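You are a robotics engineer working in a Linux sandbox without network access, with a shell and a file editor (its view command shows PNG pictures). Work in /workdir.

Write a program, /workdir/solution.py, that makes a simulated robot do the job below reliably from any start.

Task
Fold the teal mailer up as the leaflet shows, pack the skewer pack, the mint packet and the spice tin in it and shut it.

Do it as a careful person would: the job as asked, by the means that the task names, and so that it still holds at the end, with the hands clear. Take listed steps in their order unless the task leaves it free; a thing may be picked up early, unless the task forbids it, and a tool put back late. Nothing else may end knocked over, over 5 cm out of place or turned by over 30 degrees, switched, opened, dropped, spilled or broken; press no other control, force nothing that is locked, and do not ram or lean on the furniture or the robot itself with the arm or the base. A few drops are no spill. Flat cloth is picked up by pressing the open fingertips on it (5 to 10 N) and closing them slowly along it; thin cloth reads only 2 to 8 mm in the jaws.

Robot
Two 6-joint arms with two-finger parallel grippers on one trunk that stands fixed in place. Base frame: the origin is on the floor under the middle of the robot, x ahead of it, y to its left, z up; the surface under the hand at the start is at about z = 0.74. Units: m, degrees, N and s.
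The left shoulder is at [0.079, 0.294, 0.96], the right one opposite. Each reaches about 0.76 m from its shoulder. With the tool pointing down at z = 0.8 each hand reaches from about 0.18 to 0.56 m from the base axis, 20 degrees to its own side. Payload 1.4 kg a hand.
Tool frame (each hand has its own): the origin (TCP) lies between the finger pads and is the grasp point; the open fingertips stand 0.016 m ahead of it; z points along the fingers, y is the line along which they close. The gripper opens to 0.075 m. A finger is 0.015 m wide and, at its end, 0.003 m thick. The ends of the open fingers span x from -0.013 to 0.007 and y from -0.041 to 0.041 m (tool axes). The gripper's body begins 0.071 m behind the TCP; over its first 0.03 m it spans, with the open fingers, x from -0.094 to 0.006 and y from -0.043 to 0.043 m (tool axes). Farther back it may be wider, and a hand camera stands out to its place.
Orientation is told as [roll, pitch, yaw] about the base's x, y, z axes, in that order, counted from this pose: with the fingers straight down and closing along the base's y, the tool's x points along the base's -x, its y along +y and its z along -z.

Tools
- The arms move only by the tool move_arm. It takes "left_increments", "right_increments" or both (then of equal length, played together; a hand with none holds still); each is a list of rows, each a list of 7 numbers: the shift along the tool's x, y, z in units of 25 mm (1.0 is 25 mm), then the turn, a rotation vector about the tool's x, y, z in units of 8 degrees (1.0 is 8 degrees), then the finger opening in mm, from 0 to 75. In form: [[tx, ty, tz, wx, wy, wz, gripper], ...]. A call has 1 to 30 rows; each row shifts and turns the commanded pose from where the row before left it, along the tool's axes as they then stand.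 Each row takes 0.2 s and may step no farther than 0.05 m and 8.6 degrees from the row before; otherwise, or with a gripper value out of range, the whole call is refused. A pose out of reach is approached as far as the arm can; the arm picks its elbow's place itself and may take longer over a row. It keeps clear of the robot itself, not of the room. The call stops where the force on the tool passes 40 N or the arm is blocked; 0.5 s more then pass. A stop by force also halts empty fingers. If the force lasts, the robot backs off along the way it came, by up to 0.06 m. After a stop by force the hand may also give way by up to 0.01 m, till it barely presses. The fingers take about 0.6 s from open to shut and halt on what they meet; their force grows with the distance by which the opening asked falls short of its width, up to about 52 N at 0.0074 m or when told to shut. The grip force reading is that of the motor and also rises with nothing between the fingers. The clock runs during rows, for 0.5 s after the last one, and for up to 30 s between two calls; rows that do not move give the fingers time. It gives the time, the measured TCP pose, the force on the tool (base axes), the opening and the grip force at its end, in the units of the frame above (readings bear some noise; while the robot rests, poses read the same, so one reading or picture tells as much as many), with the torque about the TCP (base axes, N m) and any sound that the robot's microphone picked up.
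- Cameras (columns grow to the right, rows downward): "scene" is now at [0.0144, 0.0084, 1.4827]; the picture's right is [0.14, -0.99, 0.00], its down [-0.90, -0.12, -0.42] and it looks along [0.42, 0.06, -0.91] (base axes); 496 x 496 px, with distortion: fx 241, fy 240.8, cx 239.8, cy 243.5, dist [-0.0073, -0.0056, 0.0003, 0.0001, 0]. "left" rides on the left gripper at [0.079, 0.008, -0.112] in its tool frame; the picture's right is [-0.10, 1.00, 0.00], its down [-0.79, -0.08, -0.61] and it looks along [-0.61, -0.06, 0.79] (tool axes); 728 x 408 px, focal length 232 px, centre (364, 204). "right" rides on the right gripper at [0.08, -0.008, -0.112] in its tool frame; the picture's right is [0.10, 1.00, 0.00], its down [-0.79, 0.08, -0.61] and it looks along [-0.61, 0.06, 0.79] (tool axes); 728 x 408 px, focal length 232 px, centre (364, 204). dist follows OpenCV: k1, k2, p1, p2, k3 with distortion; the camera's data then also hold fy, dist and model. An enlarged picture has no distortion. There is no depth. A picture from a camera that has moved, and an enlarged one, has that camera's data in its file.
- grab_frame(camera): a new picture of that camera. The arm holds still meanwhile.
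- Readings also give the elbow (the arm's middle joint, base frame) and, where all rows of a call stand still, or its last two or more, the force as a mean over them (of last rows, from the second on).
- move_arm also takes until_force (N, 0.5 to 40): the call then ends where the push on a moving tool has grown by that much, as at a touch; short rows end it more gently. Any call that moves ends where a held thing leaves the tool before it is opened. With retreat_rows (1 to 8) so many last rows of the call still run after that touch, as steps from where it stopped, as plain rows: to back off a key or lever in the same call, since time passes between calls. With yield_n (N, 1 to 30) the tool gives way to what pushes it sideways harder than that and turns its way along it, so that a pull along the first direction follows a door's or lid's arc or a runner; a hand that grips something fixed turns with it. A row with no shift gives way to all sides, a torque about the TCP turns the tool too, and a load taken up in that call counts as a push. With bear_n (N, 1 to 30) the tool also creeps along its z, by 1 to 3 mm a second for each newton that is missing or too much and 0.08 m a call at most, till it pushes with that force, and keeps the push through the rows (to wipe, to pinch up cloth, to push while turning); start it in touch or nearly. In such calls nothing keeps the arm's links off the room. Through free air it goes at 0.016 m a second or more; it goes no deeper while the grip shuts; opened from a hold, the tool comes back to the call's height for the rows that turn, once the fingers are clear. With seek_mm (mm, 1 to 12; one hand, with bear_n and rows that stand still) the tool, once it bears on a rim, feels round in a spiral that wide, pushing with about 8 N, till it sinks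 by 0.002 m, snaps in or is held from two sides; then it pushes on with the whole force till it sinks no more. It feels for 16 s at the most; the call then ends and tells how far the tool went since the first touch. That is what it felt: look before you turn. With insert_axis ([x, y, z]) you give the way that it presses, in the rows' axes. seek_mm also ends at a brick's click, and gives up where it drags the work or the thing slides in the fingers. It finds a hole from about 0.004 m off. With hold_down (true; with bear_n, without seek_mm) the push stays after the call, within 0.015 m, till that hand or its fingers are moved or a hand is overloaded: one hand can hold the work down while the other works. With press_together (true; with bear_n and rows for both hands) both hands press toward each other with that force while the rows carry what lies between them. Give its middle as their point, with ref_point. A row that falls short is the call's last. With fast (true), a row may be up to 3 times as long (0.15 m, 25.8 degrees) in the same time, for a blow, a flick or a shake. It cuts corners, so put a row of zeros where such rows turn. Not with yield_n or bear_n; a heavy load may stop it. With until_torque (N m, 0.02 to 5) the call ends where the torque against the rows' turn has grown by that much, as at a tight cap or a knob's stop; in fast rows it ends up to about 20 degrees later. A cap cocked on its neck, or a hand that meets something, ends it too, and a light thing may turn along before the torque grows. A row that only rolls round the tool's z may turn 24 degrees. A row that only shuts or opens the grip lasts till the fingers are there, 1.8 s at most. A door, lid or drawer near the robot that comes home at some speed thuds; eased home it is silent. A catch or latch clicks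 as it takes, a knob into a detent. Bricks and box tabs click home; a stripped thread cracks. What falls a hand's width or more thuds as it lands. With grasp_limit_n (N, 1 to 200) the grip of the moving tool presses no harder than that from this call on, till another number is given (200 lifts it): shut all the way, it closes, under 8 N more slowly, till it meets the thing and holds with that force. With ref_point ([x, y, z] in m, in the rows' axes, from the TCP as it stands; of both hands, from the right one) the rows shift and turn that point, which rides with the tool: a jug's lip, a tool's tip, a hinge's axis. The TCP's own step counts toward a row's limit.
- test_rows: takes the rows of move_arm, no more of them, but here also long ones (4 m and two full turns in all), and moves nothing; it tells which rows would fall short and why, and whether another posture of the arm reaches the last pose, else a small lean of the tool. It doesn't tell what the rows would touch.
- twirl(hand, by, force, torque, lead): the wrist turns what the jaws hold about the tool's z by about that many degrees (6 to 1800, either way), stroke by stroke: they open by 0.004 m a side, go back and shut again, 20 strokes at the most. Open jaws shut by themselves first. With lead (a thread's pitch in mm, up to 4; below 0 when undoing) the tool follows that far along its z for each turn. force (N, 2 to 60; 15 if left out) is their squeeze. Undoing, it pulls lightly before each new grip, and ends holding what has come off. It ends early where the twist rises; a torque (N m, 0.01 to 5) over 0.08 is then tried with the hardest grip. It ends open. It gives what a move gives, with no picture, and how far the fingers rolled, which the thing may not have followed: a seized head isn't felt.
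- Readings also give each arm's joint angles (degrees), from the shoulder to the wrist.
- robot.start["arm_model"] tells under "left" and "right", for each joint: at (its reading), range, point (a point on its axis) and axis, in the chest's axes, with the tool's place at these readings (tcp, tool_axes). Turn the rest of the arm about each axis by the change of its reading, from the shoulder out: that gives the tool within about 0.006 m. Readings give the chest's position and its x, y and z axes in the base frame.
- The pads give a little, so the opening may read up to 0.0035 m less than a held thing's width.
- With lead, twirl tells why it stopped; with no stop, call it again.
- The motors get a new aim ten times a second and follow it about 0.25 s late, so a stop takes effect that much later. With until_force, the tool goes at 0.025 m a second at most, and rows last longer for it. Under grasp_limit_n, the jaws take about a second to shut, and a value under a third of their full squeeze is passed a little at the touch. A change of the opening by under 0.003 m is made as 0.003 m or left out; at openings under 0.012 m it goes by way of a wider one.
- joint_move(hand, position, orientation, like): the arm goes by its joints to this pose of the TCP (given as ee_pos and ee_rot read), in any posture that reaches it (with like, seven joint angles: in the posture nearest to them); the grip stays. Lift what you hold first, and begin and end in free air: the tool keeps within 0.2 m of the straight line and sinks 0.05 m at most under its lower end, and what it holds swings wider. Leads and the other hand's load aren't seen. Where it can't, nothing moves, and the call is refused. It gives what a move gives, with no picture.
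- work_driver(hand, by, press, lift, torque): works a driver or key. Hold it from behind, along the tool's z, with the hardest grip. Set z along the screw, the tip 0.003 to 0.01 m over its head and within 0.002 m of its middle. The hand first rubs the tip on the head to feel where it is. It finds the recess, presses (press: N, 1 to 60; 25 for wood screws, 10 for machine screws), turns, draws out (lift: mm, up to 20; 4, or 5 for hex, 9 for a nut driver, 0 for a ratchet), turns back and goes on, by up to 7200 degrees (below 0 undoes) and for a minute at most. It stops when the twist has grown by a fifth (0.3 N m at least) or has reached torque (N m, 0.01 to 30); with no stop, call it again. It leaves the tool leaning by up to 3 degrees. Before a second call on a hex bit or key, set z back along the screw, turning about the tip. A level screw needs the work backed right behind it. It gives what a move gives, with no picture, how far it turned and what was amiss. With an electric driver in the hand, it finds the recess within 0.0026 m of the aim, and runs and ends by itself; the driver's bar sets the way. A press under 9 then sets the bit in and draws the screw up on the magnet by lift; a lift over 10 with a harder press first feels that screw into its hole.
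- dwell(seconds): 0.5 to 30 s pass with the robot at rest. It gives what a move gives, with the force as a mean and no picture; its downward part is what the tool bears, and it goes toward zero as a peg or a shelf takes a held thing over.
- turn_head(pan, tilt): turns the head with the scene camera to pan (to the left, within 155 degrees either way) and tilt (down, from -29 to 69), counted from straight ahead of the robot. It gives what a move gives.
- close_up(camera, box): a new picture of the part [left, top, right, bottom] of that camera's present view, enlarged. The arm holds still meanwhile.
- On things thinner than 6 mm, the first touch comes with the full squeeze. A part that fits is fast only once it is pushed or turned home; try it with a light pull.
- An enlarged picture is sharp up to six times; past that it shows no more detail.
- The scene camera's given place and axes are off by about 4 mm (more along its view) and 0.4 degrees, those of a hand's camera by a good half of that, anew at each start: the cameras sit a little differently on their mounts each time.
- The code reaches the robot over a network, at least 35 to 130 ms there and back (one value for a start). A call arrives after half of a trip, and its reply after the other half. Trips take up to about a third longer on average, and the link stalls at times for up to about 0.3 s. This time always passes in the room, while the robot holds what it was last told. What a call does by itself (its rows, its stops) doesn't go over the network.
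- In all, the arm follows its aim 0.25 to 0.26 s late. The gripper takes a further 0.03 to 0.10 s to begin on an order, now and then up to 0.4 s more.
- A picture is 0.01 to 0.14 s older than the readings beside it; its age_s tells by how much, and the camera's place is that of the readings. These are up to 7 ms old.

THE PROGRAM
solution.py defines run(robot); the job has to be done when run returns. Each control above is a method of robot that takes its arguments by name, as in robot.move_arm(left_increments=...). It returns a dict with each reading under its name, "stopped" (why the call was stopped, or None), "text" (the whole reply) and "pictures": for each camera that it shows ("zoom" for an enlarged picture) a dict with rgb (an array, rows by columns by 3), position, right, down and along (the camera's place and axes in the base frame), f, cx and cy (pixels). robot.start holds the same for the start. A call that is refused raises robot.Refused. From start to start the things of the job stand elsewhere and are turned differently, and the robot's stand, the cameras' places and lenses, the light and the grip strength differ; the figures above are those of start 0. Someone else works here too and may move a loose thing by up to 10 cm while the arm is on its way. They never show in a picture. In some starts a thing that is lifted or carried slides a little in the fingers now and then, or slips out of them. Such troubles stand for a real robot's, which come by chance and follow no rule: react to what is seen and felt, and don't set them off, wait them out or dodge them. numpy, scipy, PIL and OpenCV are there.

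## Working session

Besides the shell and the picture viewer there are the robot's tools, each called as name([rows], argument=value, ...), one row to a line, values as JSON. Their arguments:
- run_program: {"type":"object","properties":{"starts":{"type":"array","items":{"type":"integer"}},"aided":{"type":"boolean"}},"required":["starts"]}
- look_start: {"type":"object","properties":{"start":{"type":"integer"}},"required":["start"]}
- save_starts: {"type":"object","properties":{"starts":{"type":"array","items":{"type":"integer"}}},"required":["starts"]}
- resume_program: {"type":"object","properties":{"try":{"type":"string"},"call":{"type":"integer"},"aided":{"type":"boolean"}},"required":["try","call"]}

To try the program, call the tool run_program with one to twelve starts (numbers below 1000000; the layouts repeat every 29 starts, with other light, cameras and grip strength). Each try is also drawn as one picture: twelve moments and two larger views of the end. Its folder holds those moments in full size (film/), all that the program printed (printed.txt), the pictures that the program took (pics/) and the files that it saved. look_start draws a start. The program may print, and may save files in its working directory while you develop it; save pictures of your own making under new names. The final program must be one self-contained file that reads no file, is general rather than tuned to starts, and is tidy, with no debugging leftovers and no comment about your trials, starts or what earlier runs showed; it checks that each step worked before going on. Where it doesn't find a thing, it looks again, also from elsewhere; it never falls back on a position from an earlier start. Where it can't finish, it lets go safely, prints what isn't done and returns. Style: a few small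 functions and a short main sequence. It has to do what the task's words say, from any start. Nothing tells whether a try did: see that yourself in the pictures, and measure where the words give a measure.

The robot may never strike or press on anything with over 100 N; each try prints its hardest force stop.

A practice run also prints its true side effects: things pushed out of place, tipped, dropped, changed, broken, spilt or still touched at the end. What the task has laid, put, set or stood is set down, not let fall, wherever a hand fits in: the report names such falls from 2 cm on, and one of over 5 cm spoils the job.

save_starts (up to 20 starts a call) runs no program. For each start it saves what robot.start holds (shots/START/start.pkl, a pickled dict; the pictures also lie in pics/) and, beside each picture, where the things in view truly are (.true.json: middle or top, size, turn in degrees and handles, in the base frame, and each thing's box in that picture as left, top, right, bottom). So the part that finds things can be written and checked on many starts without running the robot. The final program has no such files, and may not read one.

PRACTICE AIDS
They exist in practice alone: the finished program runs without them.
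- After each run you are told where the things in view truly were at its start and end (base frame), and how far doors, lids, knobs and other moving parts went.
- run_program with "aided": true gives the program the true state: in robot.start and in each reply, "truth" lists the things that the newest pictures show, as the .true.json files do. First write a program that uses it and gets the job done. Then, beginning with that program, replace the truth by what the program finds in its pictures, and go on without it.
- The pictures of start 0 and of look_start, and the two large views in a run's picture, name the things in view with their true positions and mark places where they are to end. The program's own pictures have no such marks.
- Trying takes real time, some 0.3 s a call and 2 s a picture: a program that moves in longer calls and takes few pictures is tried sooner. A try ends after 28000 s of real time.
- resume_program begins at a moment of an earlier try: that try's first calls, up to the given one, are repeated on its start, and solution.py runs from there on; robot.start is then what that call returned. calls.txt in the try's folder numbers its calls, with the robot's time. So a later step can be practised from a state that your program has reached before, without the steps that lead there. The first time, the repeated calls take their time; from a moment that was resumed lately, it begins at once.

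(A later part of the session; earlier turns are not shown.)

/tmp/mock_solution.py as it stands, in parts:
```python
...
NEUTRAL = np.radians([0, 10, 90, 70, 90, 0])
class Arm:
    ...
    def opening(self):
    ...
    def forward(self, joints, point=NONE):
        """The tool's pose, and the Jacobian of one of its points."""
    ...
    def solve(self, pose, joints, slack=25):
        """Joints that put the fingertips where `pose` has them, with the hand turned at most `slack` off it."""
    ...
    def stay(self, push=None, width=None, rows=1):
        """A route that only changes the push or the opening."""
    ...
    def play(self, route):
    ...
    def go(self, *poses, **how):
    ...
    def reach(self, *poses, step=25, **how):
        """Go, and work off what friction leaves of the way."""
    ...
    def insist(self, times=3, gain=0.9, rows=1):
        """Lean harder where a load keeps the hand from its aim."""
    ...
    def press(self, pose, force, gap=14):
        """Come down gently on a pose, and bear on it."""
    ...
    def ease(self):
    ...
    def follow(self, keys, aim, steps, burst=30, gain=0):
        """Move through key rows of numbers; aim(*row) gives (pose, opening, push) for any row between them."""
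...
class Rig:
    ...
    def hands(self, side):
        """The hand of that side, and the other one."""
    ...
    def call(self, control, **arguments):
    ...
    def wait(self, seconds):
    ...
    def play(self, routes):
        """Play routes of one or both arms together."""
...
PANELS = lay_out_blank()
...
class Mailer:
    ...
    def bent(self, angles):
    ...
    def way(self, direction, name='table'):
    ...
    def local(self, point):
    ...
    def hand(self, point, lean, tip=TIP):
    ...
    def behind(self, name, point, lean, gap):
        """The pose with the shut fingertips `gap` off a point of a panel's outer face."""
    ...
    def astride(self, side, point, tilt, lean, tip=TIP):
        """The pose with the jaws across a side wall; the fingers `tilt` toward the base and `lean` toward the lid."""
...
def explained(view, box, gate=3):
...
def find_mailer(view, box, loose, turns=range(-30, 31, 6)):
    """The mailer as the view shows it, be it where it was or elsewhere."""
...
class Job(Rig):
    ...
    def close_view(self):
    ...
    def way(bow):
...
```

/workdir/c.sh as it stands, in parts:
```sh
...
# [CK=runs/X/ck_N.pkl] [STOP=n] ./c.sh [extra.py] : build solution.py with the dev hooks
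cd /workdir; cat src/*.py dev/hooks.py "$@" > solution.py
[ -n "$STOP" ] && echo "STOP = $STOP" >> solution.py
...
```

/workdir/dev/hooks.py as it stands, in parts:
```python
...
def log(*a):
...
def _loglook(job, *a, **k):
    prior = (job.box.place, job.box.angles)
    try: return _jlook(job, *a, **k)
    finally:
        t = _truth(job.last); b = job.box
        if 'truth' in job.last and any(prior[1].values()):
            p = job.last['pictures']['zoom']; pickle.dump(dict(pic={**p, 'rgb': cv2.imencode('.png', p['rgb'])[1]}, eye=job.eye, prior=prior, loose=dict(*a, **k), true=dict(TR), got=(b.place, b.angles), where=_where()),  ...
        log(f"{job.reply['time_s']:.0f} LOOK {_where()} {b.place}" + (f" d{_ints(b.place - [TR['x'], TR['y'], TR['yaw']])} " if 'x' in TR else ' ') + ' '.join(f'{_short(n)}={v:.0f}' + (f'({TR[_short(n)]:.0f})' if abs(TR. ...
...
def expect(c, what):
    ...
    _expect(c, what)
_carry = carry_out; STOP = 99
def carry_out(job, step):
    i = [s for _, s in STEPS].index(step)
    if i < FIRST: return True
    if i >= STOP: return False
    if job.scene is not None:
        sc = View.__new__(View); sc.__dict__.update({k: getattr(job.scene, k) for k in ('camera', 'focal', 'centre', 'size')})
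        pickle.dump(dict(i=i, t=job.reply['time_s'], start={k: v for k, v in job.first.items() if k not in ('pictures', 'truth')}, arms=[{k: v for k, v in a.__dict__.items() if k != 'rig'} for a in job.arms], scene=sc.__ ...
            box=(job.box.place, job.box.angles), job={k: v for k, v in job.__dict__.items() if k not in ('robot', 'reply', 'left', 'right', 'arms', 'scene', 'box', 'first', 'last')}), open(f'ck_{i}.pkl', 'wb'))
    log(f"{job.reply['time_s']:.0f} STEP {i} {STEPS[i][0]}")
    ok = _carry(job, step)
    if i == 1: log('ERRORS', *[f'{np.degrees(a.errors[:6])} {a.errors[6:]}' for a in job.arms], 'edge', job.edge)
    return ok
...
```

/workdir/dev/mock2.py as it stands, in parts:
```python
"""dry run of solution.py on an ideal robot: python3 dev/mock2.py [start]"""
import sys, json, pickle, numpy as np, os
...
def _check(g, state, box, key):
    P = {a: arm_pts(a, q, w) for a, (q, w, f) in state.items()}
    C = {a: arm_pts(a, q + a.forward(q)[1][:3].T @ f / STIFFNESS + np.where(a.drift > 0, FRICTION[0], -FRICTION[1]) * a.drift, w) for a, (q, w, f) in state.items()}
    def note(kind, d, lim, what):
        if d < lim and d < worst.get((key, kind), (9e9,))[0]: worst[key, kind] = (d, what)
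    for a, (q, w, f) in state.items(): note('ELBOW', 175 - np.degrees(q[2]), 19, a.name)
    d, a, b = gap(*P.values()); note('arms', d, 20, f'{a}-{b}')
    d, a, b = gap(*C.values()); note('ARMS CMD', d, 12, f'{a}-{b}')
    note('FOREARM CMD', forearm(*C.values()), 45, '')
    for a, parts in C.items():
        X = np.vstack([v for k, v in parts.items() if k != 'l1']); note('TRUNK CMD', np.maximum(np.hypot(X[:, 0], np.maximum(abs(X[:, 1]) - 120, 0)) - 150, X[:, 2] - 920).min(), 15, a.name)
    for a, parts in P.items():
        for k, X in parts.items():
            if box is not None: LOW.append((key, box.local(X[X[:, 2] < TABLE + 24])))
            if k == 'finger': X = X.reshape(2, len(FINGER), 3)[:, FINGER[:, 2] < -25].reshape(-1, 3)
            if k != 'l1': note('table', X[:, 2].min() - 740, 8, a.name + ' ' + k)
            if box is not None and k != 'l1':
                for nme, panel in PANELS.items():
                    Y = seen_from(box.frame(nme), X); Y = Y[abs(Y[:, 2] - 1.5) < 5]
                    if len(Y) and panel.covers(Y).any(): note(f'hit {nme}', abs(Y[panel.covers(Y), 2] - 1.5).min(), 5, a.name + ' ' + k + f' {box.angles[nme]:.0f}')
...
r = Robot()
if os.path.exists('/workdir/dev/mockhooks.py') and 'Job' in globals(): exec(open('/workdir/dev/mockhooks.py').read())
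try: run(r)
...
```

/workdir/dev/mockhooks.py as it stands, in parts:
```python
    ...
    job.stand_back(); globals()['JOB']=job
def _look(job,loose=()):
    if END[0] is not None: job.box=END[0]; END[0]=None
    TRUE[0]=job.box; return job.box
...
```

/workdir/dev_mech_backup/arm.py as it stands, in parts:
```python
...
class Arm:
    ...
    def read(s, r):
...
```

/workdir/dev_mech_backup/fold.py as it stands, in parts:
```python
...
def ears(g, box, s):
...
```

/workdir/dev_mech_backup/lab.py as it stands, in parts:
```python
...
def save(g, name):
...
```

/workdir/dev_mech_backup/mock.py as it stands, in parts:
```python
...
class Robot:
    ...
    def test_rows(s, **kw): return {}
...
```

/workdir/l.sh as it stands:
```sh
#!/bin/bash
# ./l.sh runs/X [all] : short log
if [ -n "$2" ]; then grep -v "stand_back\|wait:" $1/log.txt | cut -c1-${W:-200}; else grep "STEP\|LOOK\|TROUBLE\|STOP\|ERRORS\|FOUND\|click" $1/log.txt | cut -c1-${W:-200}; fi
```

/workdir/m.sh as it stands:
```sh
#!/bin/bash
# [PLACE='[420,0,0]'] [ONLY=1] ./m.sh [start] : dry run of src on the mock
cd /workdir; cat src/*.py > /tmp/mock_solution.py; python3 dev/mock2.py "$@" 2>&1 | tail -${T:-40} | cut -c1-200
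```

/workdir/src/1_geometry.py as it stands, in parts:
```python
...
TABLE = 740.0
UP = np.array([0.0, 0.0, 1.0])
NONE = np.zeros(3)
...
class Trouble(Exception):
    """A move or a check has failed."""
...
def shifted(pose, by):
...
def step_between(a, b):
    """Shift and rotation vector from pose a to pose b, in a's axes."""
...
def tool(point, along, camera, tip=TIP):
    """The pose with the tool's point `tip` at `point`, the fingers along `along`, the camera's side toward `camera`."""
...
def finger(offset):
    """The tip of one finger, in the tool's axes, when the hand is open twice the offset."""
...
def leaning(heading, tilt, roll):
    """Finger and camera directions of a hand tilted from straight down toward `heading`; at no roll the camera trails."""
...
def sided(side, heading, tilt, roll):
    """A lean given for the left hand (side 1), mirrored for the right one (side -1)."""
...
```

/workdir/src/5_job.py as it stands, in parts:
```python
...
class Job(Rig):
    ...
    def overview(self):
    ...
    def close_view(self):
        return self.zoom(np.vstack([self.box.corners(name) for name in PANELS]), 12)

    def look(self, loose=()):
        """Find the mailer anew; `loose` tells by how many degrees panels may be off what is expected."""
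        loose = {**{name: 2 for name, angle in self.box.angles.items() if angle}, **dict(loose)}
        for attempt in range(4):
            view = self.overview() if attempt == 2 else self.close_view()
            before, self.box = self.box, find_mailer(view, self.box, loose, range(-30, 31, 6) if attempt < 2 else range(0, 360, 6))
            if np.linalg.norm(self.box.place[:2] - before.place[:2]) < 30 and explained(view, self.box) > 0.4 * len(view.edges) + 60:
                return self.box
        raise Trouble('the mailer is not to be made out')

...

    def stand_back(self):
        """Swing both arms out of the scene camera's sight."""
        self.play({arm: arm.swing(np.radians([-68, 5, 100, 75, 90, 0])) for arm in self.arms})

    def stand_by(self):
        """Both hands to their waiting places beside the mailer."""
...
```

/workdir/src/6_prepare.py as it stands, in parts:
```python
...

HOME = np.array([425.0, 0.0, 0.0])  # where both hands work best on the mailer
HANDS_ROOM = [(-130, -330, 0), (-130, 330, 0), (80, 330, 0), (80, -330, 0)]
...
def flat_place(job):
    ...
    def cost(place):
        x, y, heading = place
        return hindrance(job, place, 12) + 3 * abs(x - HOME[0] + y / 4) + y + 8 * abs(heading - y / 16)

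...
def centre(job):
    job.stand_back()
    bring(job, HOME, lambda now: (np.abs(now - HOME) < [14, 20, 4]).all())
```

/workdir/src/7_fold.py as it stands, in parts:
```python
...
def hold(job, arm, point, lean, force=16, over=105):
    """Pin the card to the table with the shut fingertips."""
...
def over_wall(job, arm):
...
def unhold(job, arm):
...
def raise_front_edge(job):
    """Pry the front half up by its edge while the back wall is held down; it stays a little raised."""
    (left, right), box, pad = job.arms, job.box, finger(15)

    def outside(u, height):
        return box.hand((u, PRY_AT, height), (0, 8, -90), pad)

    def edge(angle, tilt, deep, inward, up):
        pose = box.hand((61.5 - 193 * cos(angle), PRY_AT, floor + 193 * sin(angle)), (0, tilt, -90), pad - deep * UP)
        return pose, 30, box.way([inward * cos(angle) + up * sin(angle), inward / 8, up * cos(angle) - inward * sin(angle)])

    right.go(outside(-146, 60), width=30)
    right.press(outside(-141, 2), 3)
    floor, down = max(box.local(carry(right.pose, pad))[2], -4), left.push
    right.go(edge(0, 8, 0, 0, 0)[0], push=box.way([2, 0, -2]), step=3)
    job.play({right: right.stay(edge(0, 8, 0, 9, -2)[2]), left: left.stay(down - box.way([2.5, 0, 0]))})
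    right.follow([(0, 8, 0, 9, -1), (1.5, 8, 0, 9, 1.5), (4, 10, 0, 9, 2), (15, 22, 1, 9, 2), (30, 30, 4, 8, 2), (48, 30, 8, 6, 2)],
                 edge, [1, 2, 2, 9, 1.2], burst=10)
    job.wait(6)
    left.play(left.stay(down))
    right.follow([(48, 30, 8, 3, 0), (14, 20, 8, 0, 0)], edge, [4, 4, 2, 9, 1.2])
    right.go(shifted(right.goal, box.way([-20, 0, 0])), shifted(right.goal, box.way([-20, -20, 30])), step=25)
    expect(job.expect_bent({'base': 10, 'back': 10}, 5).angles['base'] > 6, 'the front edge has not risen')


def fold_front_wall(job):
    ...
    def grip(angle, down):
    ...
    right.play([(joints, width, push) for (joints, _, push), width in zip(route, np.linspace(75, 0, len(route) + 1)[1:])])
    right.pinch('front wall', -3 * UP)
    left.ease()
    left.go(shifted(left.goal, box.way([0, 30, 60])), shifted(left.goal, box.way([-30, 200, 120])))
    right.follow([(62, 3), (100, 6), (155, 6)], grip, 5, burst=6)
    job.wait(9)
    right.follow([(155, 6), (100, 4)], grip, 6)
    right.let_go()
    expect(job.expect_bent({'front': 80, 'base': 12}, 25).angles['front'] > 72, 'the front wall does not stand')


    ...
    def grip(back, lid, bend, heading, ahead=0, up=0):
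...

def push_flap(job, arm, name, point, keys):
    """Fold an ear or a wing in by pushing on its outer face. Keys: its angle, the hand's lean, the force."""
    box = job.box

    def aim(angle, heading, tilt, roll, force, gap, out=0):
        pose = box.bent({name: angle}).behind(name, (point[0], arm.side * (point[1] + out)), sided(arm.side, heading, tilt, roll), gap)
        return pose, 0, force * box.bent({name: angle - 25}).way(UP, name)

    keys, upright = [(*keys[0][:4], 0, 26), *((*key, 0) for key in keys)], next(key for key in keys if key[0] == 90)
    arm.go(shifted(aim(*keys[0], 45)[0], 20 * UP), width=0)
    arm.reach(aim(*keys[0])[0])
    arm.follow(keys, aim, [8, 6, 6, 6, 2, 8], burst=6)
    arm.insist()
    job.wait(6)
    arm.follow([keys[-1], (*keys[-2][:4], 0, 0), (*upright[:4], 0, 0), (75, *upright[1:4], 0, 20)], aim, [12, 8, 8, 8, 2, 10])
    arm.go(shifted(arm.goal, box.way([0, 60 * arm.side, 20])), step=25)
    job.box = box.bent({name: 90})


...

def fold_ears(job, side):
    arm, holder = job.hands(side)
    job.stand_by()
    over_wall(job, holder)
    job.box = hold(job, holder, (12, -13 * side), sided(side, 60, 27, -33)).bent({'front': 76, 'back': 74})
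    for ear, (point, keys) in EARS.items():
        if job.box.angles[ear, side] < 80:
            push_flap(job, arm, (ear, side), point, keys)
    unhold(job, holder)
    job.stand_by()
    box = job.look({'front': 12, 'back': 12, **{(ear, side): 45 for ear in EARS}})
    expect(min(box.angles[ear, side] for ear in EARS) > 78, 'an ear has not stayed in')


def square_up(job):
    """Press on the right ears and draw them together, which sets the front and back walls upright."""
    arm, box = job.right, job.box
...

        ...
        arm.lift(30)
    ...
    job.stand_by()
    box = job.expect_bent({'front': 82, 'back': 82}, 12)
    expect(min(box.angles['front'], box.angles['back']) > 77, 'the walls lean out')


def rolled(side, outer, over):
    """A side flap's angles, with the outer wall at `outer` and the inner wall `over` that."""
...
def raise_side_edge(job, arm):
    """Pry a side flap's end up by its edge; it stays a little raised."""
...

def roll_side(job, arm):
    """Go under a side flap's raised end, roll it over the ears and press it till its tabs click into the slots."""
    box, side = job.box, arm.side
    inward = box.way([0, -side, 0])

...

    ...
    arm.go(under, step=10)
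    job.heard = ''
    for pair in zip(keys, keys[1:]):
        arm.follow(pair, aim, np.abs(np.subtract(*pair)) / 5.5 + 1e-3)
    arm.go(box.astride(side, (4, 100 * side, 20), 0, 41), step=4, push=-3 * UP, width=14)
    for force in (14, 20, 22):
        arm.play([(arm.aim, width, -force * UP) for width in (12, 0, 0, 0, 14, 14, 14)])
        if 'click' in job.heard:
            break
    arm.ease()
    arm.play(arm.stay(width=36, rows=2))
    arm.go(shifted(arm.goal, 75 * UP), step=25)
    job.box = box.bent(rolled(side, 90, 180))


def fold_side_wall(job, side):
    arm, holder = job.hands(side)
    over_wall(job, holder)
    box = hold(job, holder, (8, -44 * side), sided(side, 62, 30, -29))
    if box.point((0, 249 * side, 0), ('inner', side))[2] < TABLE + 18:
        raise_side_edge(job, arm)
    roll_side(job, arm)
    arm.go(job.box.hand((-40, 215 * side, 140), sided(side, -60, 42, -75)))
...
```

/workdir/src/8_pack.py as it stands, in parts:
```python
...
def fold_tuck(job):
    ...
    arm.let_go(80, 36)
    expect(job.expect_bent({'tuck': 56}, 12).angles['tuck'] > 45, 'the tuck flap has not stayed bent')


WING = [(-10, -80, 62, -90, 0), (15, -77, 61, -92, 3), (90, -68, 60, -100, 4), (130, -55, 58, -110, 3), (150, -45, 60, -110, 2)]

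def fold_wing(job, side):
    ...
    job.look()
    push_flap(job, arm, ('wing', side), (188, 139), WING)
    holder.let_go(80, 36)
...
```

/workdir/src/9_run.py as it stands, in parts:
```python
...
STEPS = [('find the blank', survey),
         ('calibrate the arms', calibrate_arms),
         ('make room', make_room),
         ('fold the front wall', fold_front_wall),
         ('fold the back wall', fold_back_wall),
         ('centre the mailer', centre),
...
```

```bash
cd /workdir && python3 - <<'E'
s=open('dev/hooks.py').read()
old=s[s.index("    if job.scene is not None:\n        sc"):s.index("    log(f\"{job.reply['time_s']:.0f} STEP")]
s=s.replace(old,"    job.index = i\n    if job.scene is not None: save(job, i)\n")
s=s.replace("_carry = carry_out; STOP = 99\n",'''def save(job, name):
    sc = {k: getattr(job.scene, k) for k in ('camera', 'focal', 'centre', 'size')}
    pickle.dump(dict(i=job.index, t=job.reply['time_s'], start={k: v for k, v in job.first.items() if k not in ('pictures', 'truth')}, arms=[{k: v for k, v in a.__dict__.items() if k != 'rig'} for a in job.arms], scene=sc,
        box=(job.box.place, job.box.angles), job={k: v for k, v in job.__dict__.items() if k not in ('robot', 'reply', 'left', 'right', 'arms', 'scene', 'box', 'first', 'last')}), open(f'ck_{name}.pkl', 'wb'))
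_carry = carry_out; STOP = 99
''')
open('dev/hooks.py','w').write(s)

s=open('src/7_fold.py').read()
old=s[s.index("def push_flap"):s.index("def fold_ears")]
new='''def push_flap(job, arm, name, v, keys):
    """Fold an ear or a wing in by pushing on its outer face. Keys: its angle, the fingertip's u, the lean, the force."""
    box = job.box

    def aim(angle, u, heading, tilt, roll, force, gap, out=0):
        pose = box.bent({name: angle}).behind(name, (u, arm.side * (v + out)), sided(arm.side, heading, tilt, roll), gap)
        return pose, 0, force * box.bent({name: angle - 25}).way(UP, name)

    keys, upright = [(*keys[0][:5], 0, 24), *((*key, 0) for key in keys)], next(key for key in keys if key[0] == 90)
    arm.go(shifted(aim(*keys[0], 45)[0], 25 * UP), width=0)
    arm.reach(aim(*keys[0])[0])
    arm.follow(keys, aim, [8, 5, 6, 6, 6, 2, 8], burst=6)
    arm.insist()
    job.wait(6)
    arm.follow([keys[-1], (*keys[-2][:5], 0, 0), (*upright[:5], 0, 0), (75, *upright[1:5], 0, 20)], aim, [12, 8, 8, 8, 8, 2, 10])
    arm.go(shifted(arm.goal, box.way([0, 60 * arm.side, 20])), step=25)
    job.box = box.bent({name: 90})


# An ear is pushed low at first and upward, or its wall tips in and jams it on the base.
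EARS = {'back ear': [(-10, 80, -72, 52, -90, 1), (45, 91, -65, 52, -100, 1), (90, 93, -58, 52, -108, 1),
                     (130, 93, -46, 47, -120, 1), (163, 93, -40, 48, -120, 0)],
        'front ear': [(0, -75, -68, 52, -80, 1), (50, -91, -68, 55, -90, 1), (90, -93, -70, 55, -98, 1),
                      (130, -93, -78, 57, -100, 1), (163, -93, -85, 62, -90, 0)]}


'''
s=s.replace(old,new)
s=s.replace("for ear, (point, keys) in EARS.items():","for ear, keys in EARS.items():").replace("push_flap(job, arm, (ear, side), point, keys)","push_flap(job, arm, (ear, side), 145, keys)")
old=s[s.index("    job.heard = ''\n    for pair in zip(keys"):s.index("def fold_side_wall")]
new='''    for pair in zip(keys, keys[1:]):
        arm.follow(pair, aim, np.abs(np.subtract(*pair)) / 5.5 + 1e-3)
    job.box = box.bent(rolled(side, 90, 180))


def press_home(job, arm):
    """Press a rolled side wall with the palm till its tabs click into the slots."""
    box, side = job.box, arm.side
    job.heard = ''
    arm.go(box.astride(side, (4, 100 * side, 20), 0, 41), step=4, push=-3 * UP, width=14)
    for force in (14, 20, 22):
        arm.play([(arm.aim, width, -force * UP) for width in (12, 0, 0, 0, 14, 14, 14)])
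        if 'click' in job.heard:
            break
    arm.ease()
    arm.play(arm.stay(width=36, rows=2))
    arm.go(shifted(arm.goal, 75 * UP), step=25)


'''
s=s.replace(old,new).replace("    roll_side(job, arm)\n","    roll_side(job, arm)\n    press_home(job, arm)\n").replace(", roll it over the ears and press it till its tabs click into the slots."," and roll it over the ears.")
open('src/7_fold.py','w').write(s)
s=open('src/8_pack.py').read()
s=s.replace("WING = [(-10, -80, 62, -90, 0), (15, -77, 61, -92, 3), (90, -68, 60, -100, 4), (130, -55, 58, -110, 3), (150, -45, 60, -110, 2)]","WING = [(-10, 188, -80, 62, -90, 0), (15, 188, -77, 61, -92, 3), (90, 188, -68, 60, -100, 4),\n        (130, 188, -55, 58, -110, 3), (150, 188, -45, 60, -110, 2)]").replace("(188, 139), WING","139, WING")
open('src/8_pack.py','w').write(s)
E
cat > dev/x1.py <<'E'
def probe(job, arm, poses):
    rows, last = [], arm.order
    for p in poses:
        p = arm.forward(arm.solve(p, NEUTRAL))[0]
        sh, tu = step_between(last, p); rows.append([*(sh / 25).tolist(), *(np.degrees(tu) / 8).tolist(), 0.0]); last = p
    return job.robot.test_rows(**{arm.name + '_increments': rows})['text'][:330].replace('\n', ' ')
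def _step(job):
    arm = job.left; e = arm.errors; arm.errors = 0 * e
    for y, lean in ((165, (-64, 55, -90)), (143, (-47, 55, -90)), (165, (-68, 52, -70)), (165, (-80, 52, -80))):
        P = [tool(np.array([x, y, 780.]), *leaning(*lean)) for x in range(380, 249, -10)]
        try: log(y, lean, np.degrees(arm.solve(P[-1], NEUTRAL)), probe(job, arm, P))
        except Trouble: log(y, lean, probe(job, arm, P[:8]))
    arm.errors = e
    side = 1; arm, holder = job.hands(side)
    over_wall(job, holder); box = hold(job, holder, (8, -44 * side), sided(side, 62, 30, -29))
    raise_side_edge(job, arm); roll_side(job, arm); save(job, 'rolled')
    job.heard = ''
    arm.go(box.astride(side, (4, 99 * side, 28), 0, 41), step=4, width=14); save(job, 'over')
    job.call('grab_frame', camera='left'); job.call('grab_frame', camera='right'); job.close_view()
    arm.grip(0, 7); arm.play(arm.stay(rows=4))
    arm.go(box.astride(side, (4, 99 * side, 20), 0, 41), step=2)
    for f in (5, 10, 15, 20, 24):
        arm.play(arm.stay(-f * UP, rows=3))
        if 'click' in job.heard: break
    job.call('grab_frame', camera='right'); job.close_view()
STEPS[9] = ('x', _step); STOP = 10
E
CK=runs/070_start12/ck_9.pkl ./c.sh dev/x1.py; PLACE='[425,0,0]' STEPS='[6,7,8,9,10,14,15,16]' STATE=1 ./m.sh 0
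```

```text
RESUME 070_start12 [('387', 'move_arm')]
0 edge 204 at [425.   0.   0.]
The mailer is folded, packed and shut.
square_up hit ('wing', -1) 1 right body 0 at 1196,1197
roll_side arms 11 l3-l3 at 1250
press_home hit ('front ear', 1) 0 left body 90 at 1258,1260,1263,1264
press_home hit ('top', 1) 2 left body 90 at 1258,1263,1264
press_home hit ('outer', 1) 3 left body 90 at 1263,1264
press_home hit ('inner', 1) 4 left body 90 at 1264
press_home hit ('top', -1) 2 right body 90 at 1258,1263,1264
press_home hit ('outer', -1) 3 right body 90 at 1263,1264
press_home hit ('inner', -1) 4 right body 90 at 1264
fold_tuck leaned 5 right[  12.   38.  142.  -85.   23. -109.] at 1387,1389
mock ok 295 s
```

```bash
cd /workdir && PLACE='[425,0,0]' STEPS='[3,4,6,7]' ./m.sh 0; CK=runs/070_start12/ck_9.pkl ./c.sh dev/x1.py
```

```text
0 edge 204 at [425.   0.   0.]
The mailer is folded, packed and shut.
fold_front_wall ELBOW 18 right at 1093,1094,1095
fold_front_wall leaned 11 right[ 16.  81.  44.  85.  27. -56.] at 1101,1103
hold hit front 0 right body 80 at 1037<fold_back_wall:1114
push_flap arms 14 cam-body at 1155<fold_ears:1177,1156<fold_ears:1177
mock ok 264 s
RESUME 070_start12 [('387', 'move_arm')]
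```

resume_program(try="070_start12", call=387, aided=true)

```text
start 12: the program ran to its end; ended at 638 s after 62 calls; force stops 0; side effects: kit box is still touched; kit box left side is still touched; kit box left inner is still touched; picture: runs/071_start12/film.png
truly, at the start (base frame, m): teal mailer middle [0.276, 0.117, 0.741], turned -91.0 degrees; skewer pack middle [0.376, -0.327, 0.748], turned -115.0 degrees; teal mailer inside top [0.28, 0.117, 0.743], turned -91.0 degrees; mint packet middle [0.438, 0.386, 0.748], turned 128.0 degrees; spice tin middle [0.227, 0.463, 0.748], turned 122.0 degrees; teal mailer right outer wall middle [0.274, -0.022, 0.741], turned to 0.0 degrees (shut 90.0, open 0.0); teal mailer right front ear middle [0.178, -0.009, 0.741], turned to -0.0 degrees (shut 90.0, open 0.0); teal mailer right wall top middle [0.273, -0.061, 0.741], turned to 0.0 degrees (shut 90.0, open 0.0); teal mailer front wall middle [0.179, 0.119, 0.741], turned to 0.0 degrees (shut 90.0, open 0.0); teal mailer right back ear middle [0.37, -0.012, 0.741], turned to 0.0 degrees (shut 90.0, open 0.0); teal mailer back wall middle [0.373, 0.115, 0.741], turned to -0.0 degrees (shut 90.0, open 0.0); teal mailer right inner wall middle [0.273, -0.099, 0.741], turned to 0.0 degrees (shut 90.0, open 0.0); teal mailer left inner wall middle [0.28, 0.333, 0.741], turned to 0.0 degrees (shut 90.0, open 0.0); teal mailer left wall top middle [0.279, 0.295, 0.741], turned to 0.0 degrees (shut 90.0, open 0.0); teal mailer right lid wing middle [0.467, -0.005, 0.741], turned to 0.0 degrees (shut 90.0, open 0.0); teal mailer left outer wall middle [0.278, 0.256, 0.741], turned to 0.0 degrees (shut 90.0, open 0.0)
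truly, at the end (base frame, m): teal mailer middle [0.433, 0.019, 0.741], turned -87.0 degrees; teal mailer inside top [0.437, 0.019, 0.743], turned -87.0 degrees; mint packet middle [0.483, 0.441, 0.748], turned 129.0 degrees; teal mailer left inner wall middle [0.427, 0.116, 0.78], turned to 113.8 degrees (shut 90.0, open 0.0); teal mailer left outer wall middle [0.427, 0.122, 0.777], turned to 90.2 degrees (shut 90.0, open 0.0); teal mailer left wall top middle [0.427, 0.119, 0.814], turned to 66.0 degrees (shut 90.0, open 0.0); teal mailer left front ear middle [0.389, 0.116, 0.779], turned to 89.8 degrees (shut 90.0, open 0.0); teal mailer left back ear middle [0.465, 0.121, 0.779], turned to 89.8 degrees (shut 90.0, open 0.0); teal mailer right back ear middle [0.477, -0.078, 0.779], turned to 90.1 degrees (shut 90.0, open 0.0); teal mailer right front ear middle [0.401, -0.083, 0.779], turned to 90.7 degrees (shut 90.0, open 0.0); teal mailer back wall middle [0.499, 0.023, 0.777], turned to 83.2 degrees (shut 90.0, open 0.0); teal mailer front wall middle [0.367, 0.015, 0.776], turned to 82.8 degrees (shut 90.0, open 0.0); teal mailer right outer wall middle [0.441, -0.12, 0.742], turned to 0.0 degrees (shut 90.0, open 0.0); teal mailer left lid wing middle [0.498, 0.141, 0.872], turned to 10.4 degrees (shut 90.0, open 0.0); teal mailer right wall top middle [0.444, -0.159, 0.742], turned to -0.0 degrees (shut 90.0, open 0.0); teal mailer lid middle [0.51, 0.024, 0.872], turned to -0.1 degrees (shut 90.0, open 0.0)
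truly, parts that move: teal mailer right outer wall turns from 90 (shut) to 0 (open) degrees: 0 at the start, -0.1 to 2.2 on the way, 0 at the end; teal mailer right front ear turns from 90 (shut) to 0 (open) degrees: -0 at the start, -6.7 to 159.5 on the way, 90.7 at the end; teal mailer right wall top turns from 90 (shut) to 0 (open) degrees: 0 at the start, -0.1 to 0.4 on the way, -0 at the end; teal mailer front wall turns from 90 (shut) to 0 (open) degrees: 0 at the start, 0 to 139.2 on the way, 82.8 at the end; teal mailer right back ear turns from 90 (shut) to 0 (open) degrees: 0 at the start, -18.3 to 156.1 on the way, 90.1 at the end; teal mailer back wall turns from 90 (shut) to 0 (open) degrees: -0 at the start, -0 to 144.4 on the way, 83.2 at the end; teal mailer right inner wall turns from 90 (shut) to 0 (open) degrees: 0 at the start, 0 to 0.1 on the way, 0 at the end; teal mailer left inner wall turns from 90 (shut) to 0 (open) degrees: 0 at the start, 0 to 120.3 on the way, 113.8 at the end
Not done: lock the right wall, pack the skewer pack, pack the mint packet, pack the spice tin, fold the tuck flap, fold the left wing, fold the right wing, shut the lid
```

```bash
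cd /workdir; head -6 runs/071_start12/log.txt; ./l.sh runs/071_start12 all | tail -16; ls runs/071_start12/pics; python3 mont.py 2 800 $(ls runs/071_start12/pics/*.png | tail -5)
```

```text
560 STEP 9 x
165 (-64, 55, -90) [ -6.5  22.9 168.4 -36.8  39.5  31.7] left hand would fall short: row 9, 10, 11, 12, 13, 14 (row 9: the arm would meet the robot's body; short by 0.005 m and 0.0 degrees; no clear posture reaches the last pose from here; it does with the tool turned by [7.0, 10.0, -9.0] degrees about the base axes)
143 (-47, 55, -90) [  3.4  21.8 172.  -46.9  49.3  52.9] left hand would fall short: row 8, 9, 10, 11, 12, 13, 14 (row 8: the arm would meet the robot's body; short by 0.01 m and 0.0 degrees; no clear posture reaches the last pose from here; it does with the tool turned by [-6.0, 7.0, -12.0] degrees about the base axes)
165 (-68, 52, -70) [ -1.7  14.3 165.  -23.3  42.4  11. ] left hand would fall short: row 10, 11, 12, 13, 14 (row 10: the arm would meet the robot's body; short by 0.009 m and 0.0 degrees; no clear posture reaches the last pose from here; it does with the tool turned by [3.0, 20.0, -22.0] degrees about the base axes)
165 (-80, 52, -80) [ -2.6  20.  153.7  -3.1  38.6   1.9] left hand would fall short: row 12, 13, 14 (row 12: the arm would meet the robot's body; short by 0.012 m and 0.0 degrees; no clear posture reaches the last pose from here; it does with the tool turned by [1.0, 9.0, -12.0] degrees about the base axes)
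  564 over_wall:1043<_step:1588 R p-13,-108,132 e-3,2,-3 w0 F1,-2,4 | front=83 lFE=92 lW=10 rFE=91 rBE=90 x=432 y=19 yaw=4 skx=375 sky=-426 skz=748 skw=-116 mix=483 miy=441 miz=748 miw=129 spx=287 spy=470 spz=748 spw=121
  616 follow:306<roll_side:1250 L p9,90,44 e9,-6,7 w32 F-5,6,3 | lBE=92 lT=76 lI=80
  618 follow:306<roll_side:1250 L p11,97,45 e11,-2,11 w24 F-1,-1,7 | lFE=91 lBE=90 lT=73 lI=95
  621 follow:306<roll_side:1250 L p12,101,46 e12,-1,14 w15 F-2,0,1 | lT=68 lI=112  STOP stopped in row 6 (left hand): the held thing left the tool; the commanded pose is now the measured one
  621 relax:363<follow:306 |
  622 relax:363<follow:306 |
  624 follow:306<roll_side:1250 L p10,98,44 e10,-4,12 w15 F2,1,7 R p6,-46,4 e-2,-1,-1 w0 F-5,-2,18 |
  626 follow:306<roll_side:1250 L p12,98,45 e12,-1,14 w9 F1,-1,5 | lT=59 lI=120
  627 _step:1591 L p9,97,36 e5,-2,8 w14 F2,-5,2 | lT=64 lI=110
  628 grip:289<_step:1593 L p10,99,35 e6,0,7 w9 F1,-2,2 | lT=66 lI=114
  630 _step:1593 L p10,98,36 e6,-1,8 w9 F0,-2,1 |
  631 _step:1594 L p10,99,34 e6,0,14 w9 F-5,2,15 |
  633 _step:1596 L p9,98,33 e5,-1,13 w9 F-4,0,19 |
  634 _step:1596 L p7,98,31 e3,-1,11 w9 F-6,2,22 |
  635 _step:1596 L p5,99,27 e1,0,7 w9 F-5,1,26 |
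  636 _step:1596 L p1,100,23 e-3,1,3 w9 F-5,1,29 |
  637 _step:1596 L p0,100,22 e-4,1,2 w9 F-6,0,32 |
445_zoom.json
445_zoom.png
486_left.json
486_left.png
487_right.json
487_right.png
488_zoom.json
488_zoom.png
497_right.json
497_right.png
498_zoom.json
498_zoom.png
```

View /tmp/m.png

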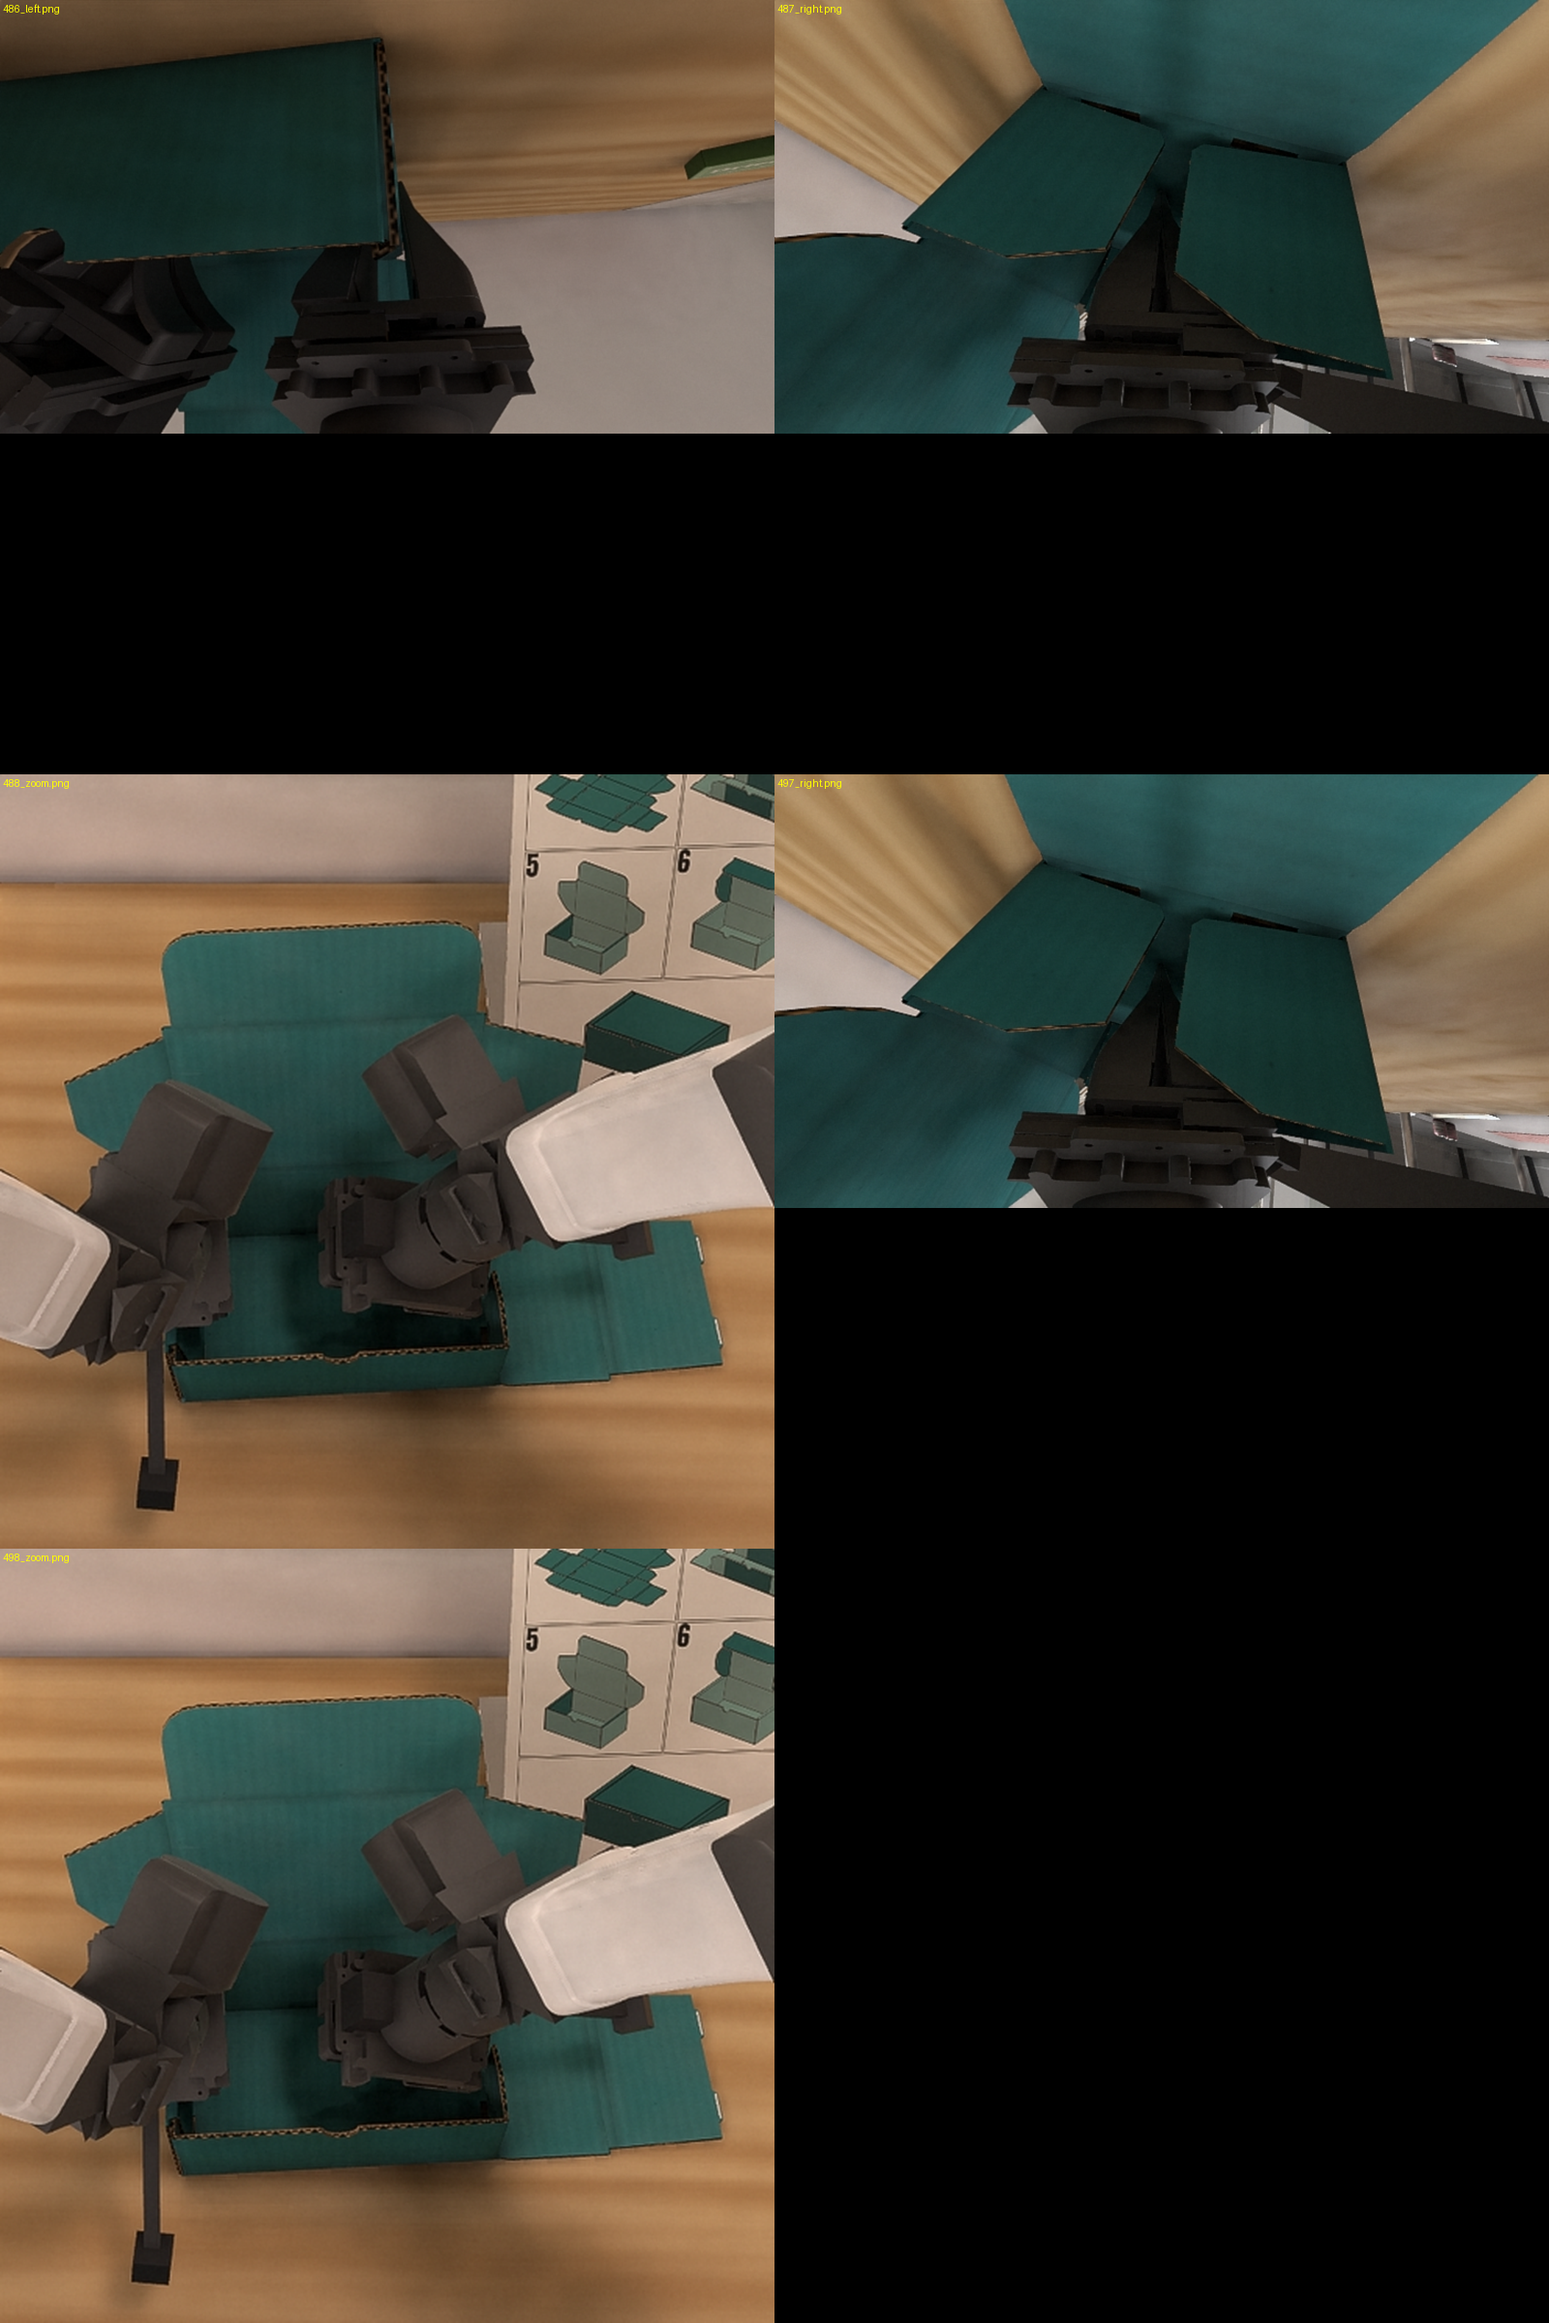

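```bash
cd /workdir
python3 - <<'E'
s=open('dev/mock2.py').read()
s=s.replace("np.maximum(abs(X[:, 1]) - 120, 0)) - 150, X[:, 2] - 920).min(), 15","np.maximum(abs(X[:, 1]) - 280, 0)) - 160, X[:, 2] - 920).min(), 22")
open('dev/mock2.py','w').write(s)
s=open('src/7_fold.py').read()
s=s.replace("'front ear': [(0, -75, -68, 52, -80, 1), (50, -91, -68, 55, -90, 1)","'front ear': [(0, -75, -84, 52, -80, 1), (50, -91, -70, 55, -90, 1)")
old=s[s.index("def roll_side"):]
new='''def roll_side(arm, box, keys, approach=None):
    """Roll a side flap between the open fingers. Keys: its two angles, the hand's tilt and the opening."""
    side = arm.side

    def aim(outer, over, tilt, width):
        point = box.local(box.bent(rolled(side, outer, over)).point((0, 223 * side, 0), ('inner', side)))
        return box.astride(side, point, tilt, 38, finger(-side * width / 2)), width, NONE

    if approach is not None:
        start, width, _ = aim(*keys[0])
        arm.go(shifted(start, box.way(approach) + 25 * UP), width=width, step=25, turn=6)
        arm.reach(shifted(start, box.way(approach)))
        arm.go(shifted(start, (approach[2] < 0) * approach[2] * UP), step=10)
    for pair in zip(keys, keys[1:]):
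        arm.follow(pair, aim, np.abs(np.subtract(*pair)) / 5.5 + 1e-3)


def press_home(job, arm, box):
    """Press a rolled side wall with the palm till its tabs click into the slots."""
    job.heard = ''
    arm.go(box.astride(arm.side, (4, 100 * arm.side, 20), 0, 41), step=4, push=-3 * UP, width=14)
    for force in (14, 20, 22):
        arm.play([(arm.aim, width, -force * UP) for width in (12, 0, 0, 0, 14, 14, 14)])
        if 'click' in job.heard:
            break
    arm.ease()
    arm.play(arm.stay(width=36, rows=2))
    arm.go(shifted(arm.goal, 75 * UP), step=25)


def draw_walls_upright(job, arm):
    """Lay the open fingers on two ears and close them, which draws the front and back walls together."""
    pose = job.box.hand((0, 100 * arm.side, 70), sided(arm.side, -90, 60, 0), [6, 0, -3])
    arm.go(shifted(pose, 60 * UP), width=72)
    arm.press(pose, 8)
    arm.play([(arm.aim, width, arm.push) for width in (72, 66, 60, 54, 48, 48)])


def fold_side_wall(job, side):
    arm, holder = job.hands(side)
    over_wall(job, holder)
    box = hold(job, holder, (8, -44 * side), sided(side, 62, 30, -29))
    if box.point((0, 249 * side, 0), ('inner', side))[2] < TABLE + 18:
        raise_side_edge(job, arm)
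    roll_side(arm, box, [(0, 25, 50, 0), (20, 38, 57, 10), (45, 42, 60, 50), (70, 45, 60, 75), (90, 55, 58, 75), (90, 90, 37, 63),
                         (90, 135, 7, 40)], (0, 40 * side, -4))
    if box.angles['outer', -side] < 45:  # leaning walls lift the ears, and these would prop the side wall
        unhold(job, holder)
        draw_walls_upright(job, holder)
    roll_side(arm, box, [(90, 135, 7, 40), (90, 160, -13, 32), (90, 170, -13, 24), (90, 180, -13, 16), (90, 180, -4, 9)])
    press_home(job, arm, box)
    arm.go(box.hand((-40, 215 * side, 140), sided(side, -60, 42, -75)))
    unhold(job, holder)
    job.stand_by()
    job.box = box.bent({'front': 88, 'back': 88, ('front ear', side): 90, ('back ear', side): 90})
    box = job.expect_bent(8, rolled(side, 90, 180), {('outer', side): 45, ('top', side): 45, ('inner', side): 67})
    expect(box.angles['outer', side] > 83, 'a side wall has not locked')
'''
s=s.replace(old,new)
s=s.replace("expect_bent({'base': 10, 'back': 10}, 5)","expect_bent(5, {'base': 10, 'back': 10})").replace("expect_bent({'front': 80, 'base': 12}, 25)","expect_bent(25, {'front': 80, 'base': 12})").replace("expect_bent({'front': 82, 'back': 82}, 12)","expect_bent(12, {'front': 82, 'back': 82})")
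open('src/7_fold.py','w').write(s)
s=open('src/8_pack.py').read()
s=s.replace("expect_bent({'tuck': 56}, 12)","expect_bent(12, {'tuck': 56})")
open('src/8_pack.py','w').write(s)
s=open('src/5_job.py').read()
old=s[s.index("    def look(self"):s.index("    def stand_back")]
new='''    def look(self, loose=(), guesses=({},)):
        """Find the mailer anew. Panels may be `loose` by so many degrees about their angles in the best of the guesses."""
        loose = {**{name: 2 for name, angle in self.box.angles.items() if angle}, **dict(loose)}
        for attempt in range(4):
            view, before = self.overview() if attempt == 2 else self.close_view(), self.box
            turns = range(-30, 31, 6) if attempt < 2 else range(0, 360, 6)
            self.box = max((find_mailer(view, before.bent(guess), loose, turns) for guess in guesses), key=partial(explained, view))
            if np.linalg.norm(self.box.place[:2] - before.place[:2]) < 30 and explained(view, self.box) > 0.35 * len(view.edges) + 60:
                return self.box
        raise Trouble('the mailer is not to be made out')

    def expect_bent(self, spread, *guesses):
        self.box = self.box.bent(guesses[0])
        return self.look(dict.fromkeys(guesses[0], spread), guesses)

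'''
s=s.replace(old,new).replace("for name in PANELS]), 12)","for name in PANELS]), 15)")
open('src/5_job.py','w').write(s)
s=open('src/6_prepare.py').read()
s=s.replace("HOME = np.array([425.0, 0.0, 0.0])","HOME = np.array([432.0, 0.0, 0.0])").replace("3 * abs(x - HOME[0] + y / 4)","3 * abs(x - 425 + y / 4)").replace("< [14, 20, 4]","< [13, 20, 4]")
open('src/6_prepare.py','w').write(s)
s=open('dev/hooks.py').read()
s=s.replace("loose=dict(*a, **k)","args=(a, k)")
open('dev/hooks.py','w').write(s)
s=open('dev/mockhooks.py').read()
s=s.replace("def _look(job,loose=()):","def _look(job,loose=(),guesses=0):")
open('dev/mockhooks.py','w').write(s)
E
PLACE='[419,0,4]' ./m.sh 0;  CK=runs/070_start12/ck_9.pkl ./c.sh
```

```text
0 edge 204 at [419.   0.   4.]
The mailer is folded, packed and shut.
fold_front_wall ELBOW 18 right at 1093,1094,1095
fold_front_wall TRUNK CMD 19 right at 1094,1095
fold_front_wall leaned 14 right[ 16.  80.  45.  85.  29. -57.] at 1101,1103
hold hit front 0 right body 80 at 1037<fold_back_wall:1114
fold_back_wall ELBOW 17 left at 1135,1136,1137
push_flap arms 14 cam-body at 1155<fold_ears:1177,1156<fold_ears:1177
square_up hit ('wing', -1) 1 right body 0 at 1196,1197
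press_home hit ('front ear', 1) 0 left body 90 at 1254,1256,1259,1260
press_home hit ('top', 1) 2 left body 90 at 1254,1259,1260
press_home hit ('outer', 1) 3 left body 90 at 1259,1260
press_home hit ('inner', 1) 4 left body 90 at 1260
roll_side arms 12 l3-l3 at 1248
press_home hit ('top', -1) 2 right body 90 at 1254,1259,1260
press_home hit ('outer', -1) 3 right body 90 at 1259,1260
press_home hit ('inner', -1) 4 right body 90 at 1260
set_down hit tuck 5 right l3 0 at 1321,1323
take hit tuck 1 left l3 0 at 1312,1313
set_down hit tuck 3 left l3 0 at 1321
fold_tuck leaned 5 right[  12.   39.  140.  -85.   23. -108.] at 1396,1398
mock ok 738 s
RESUME 070_start12 [('387', 'move_arm')]
```

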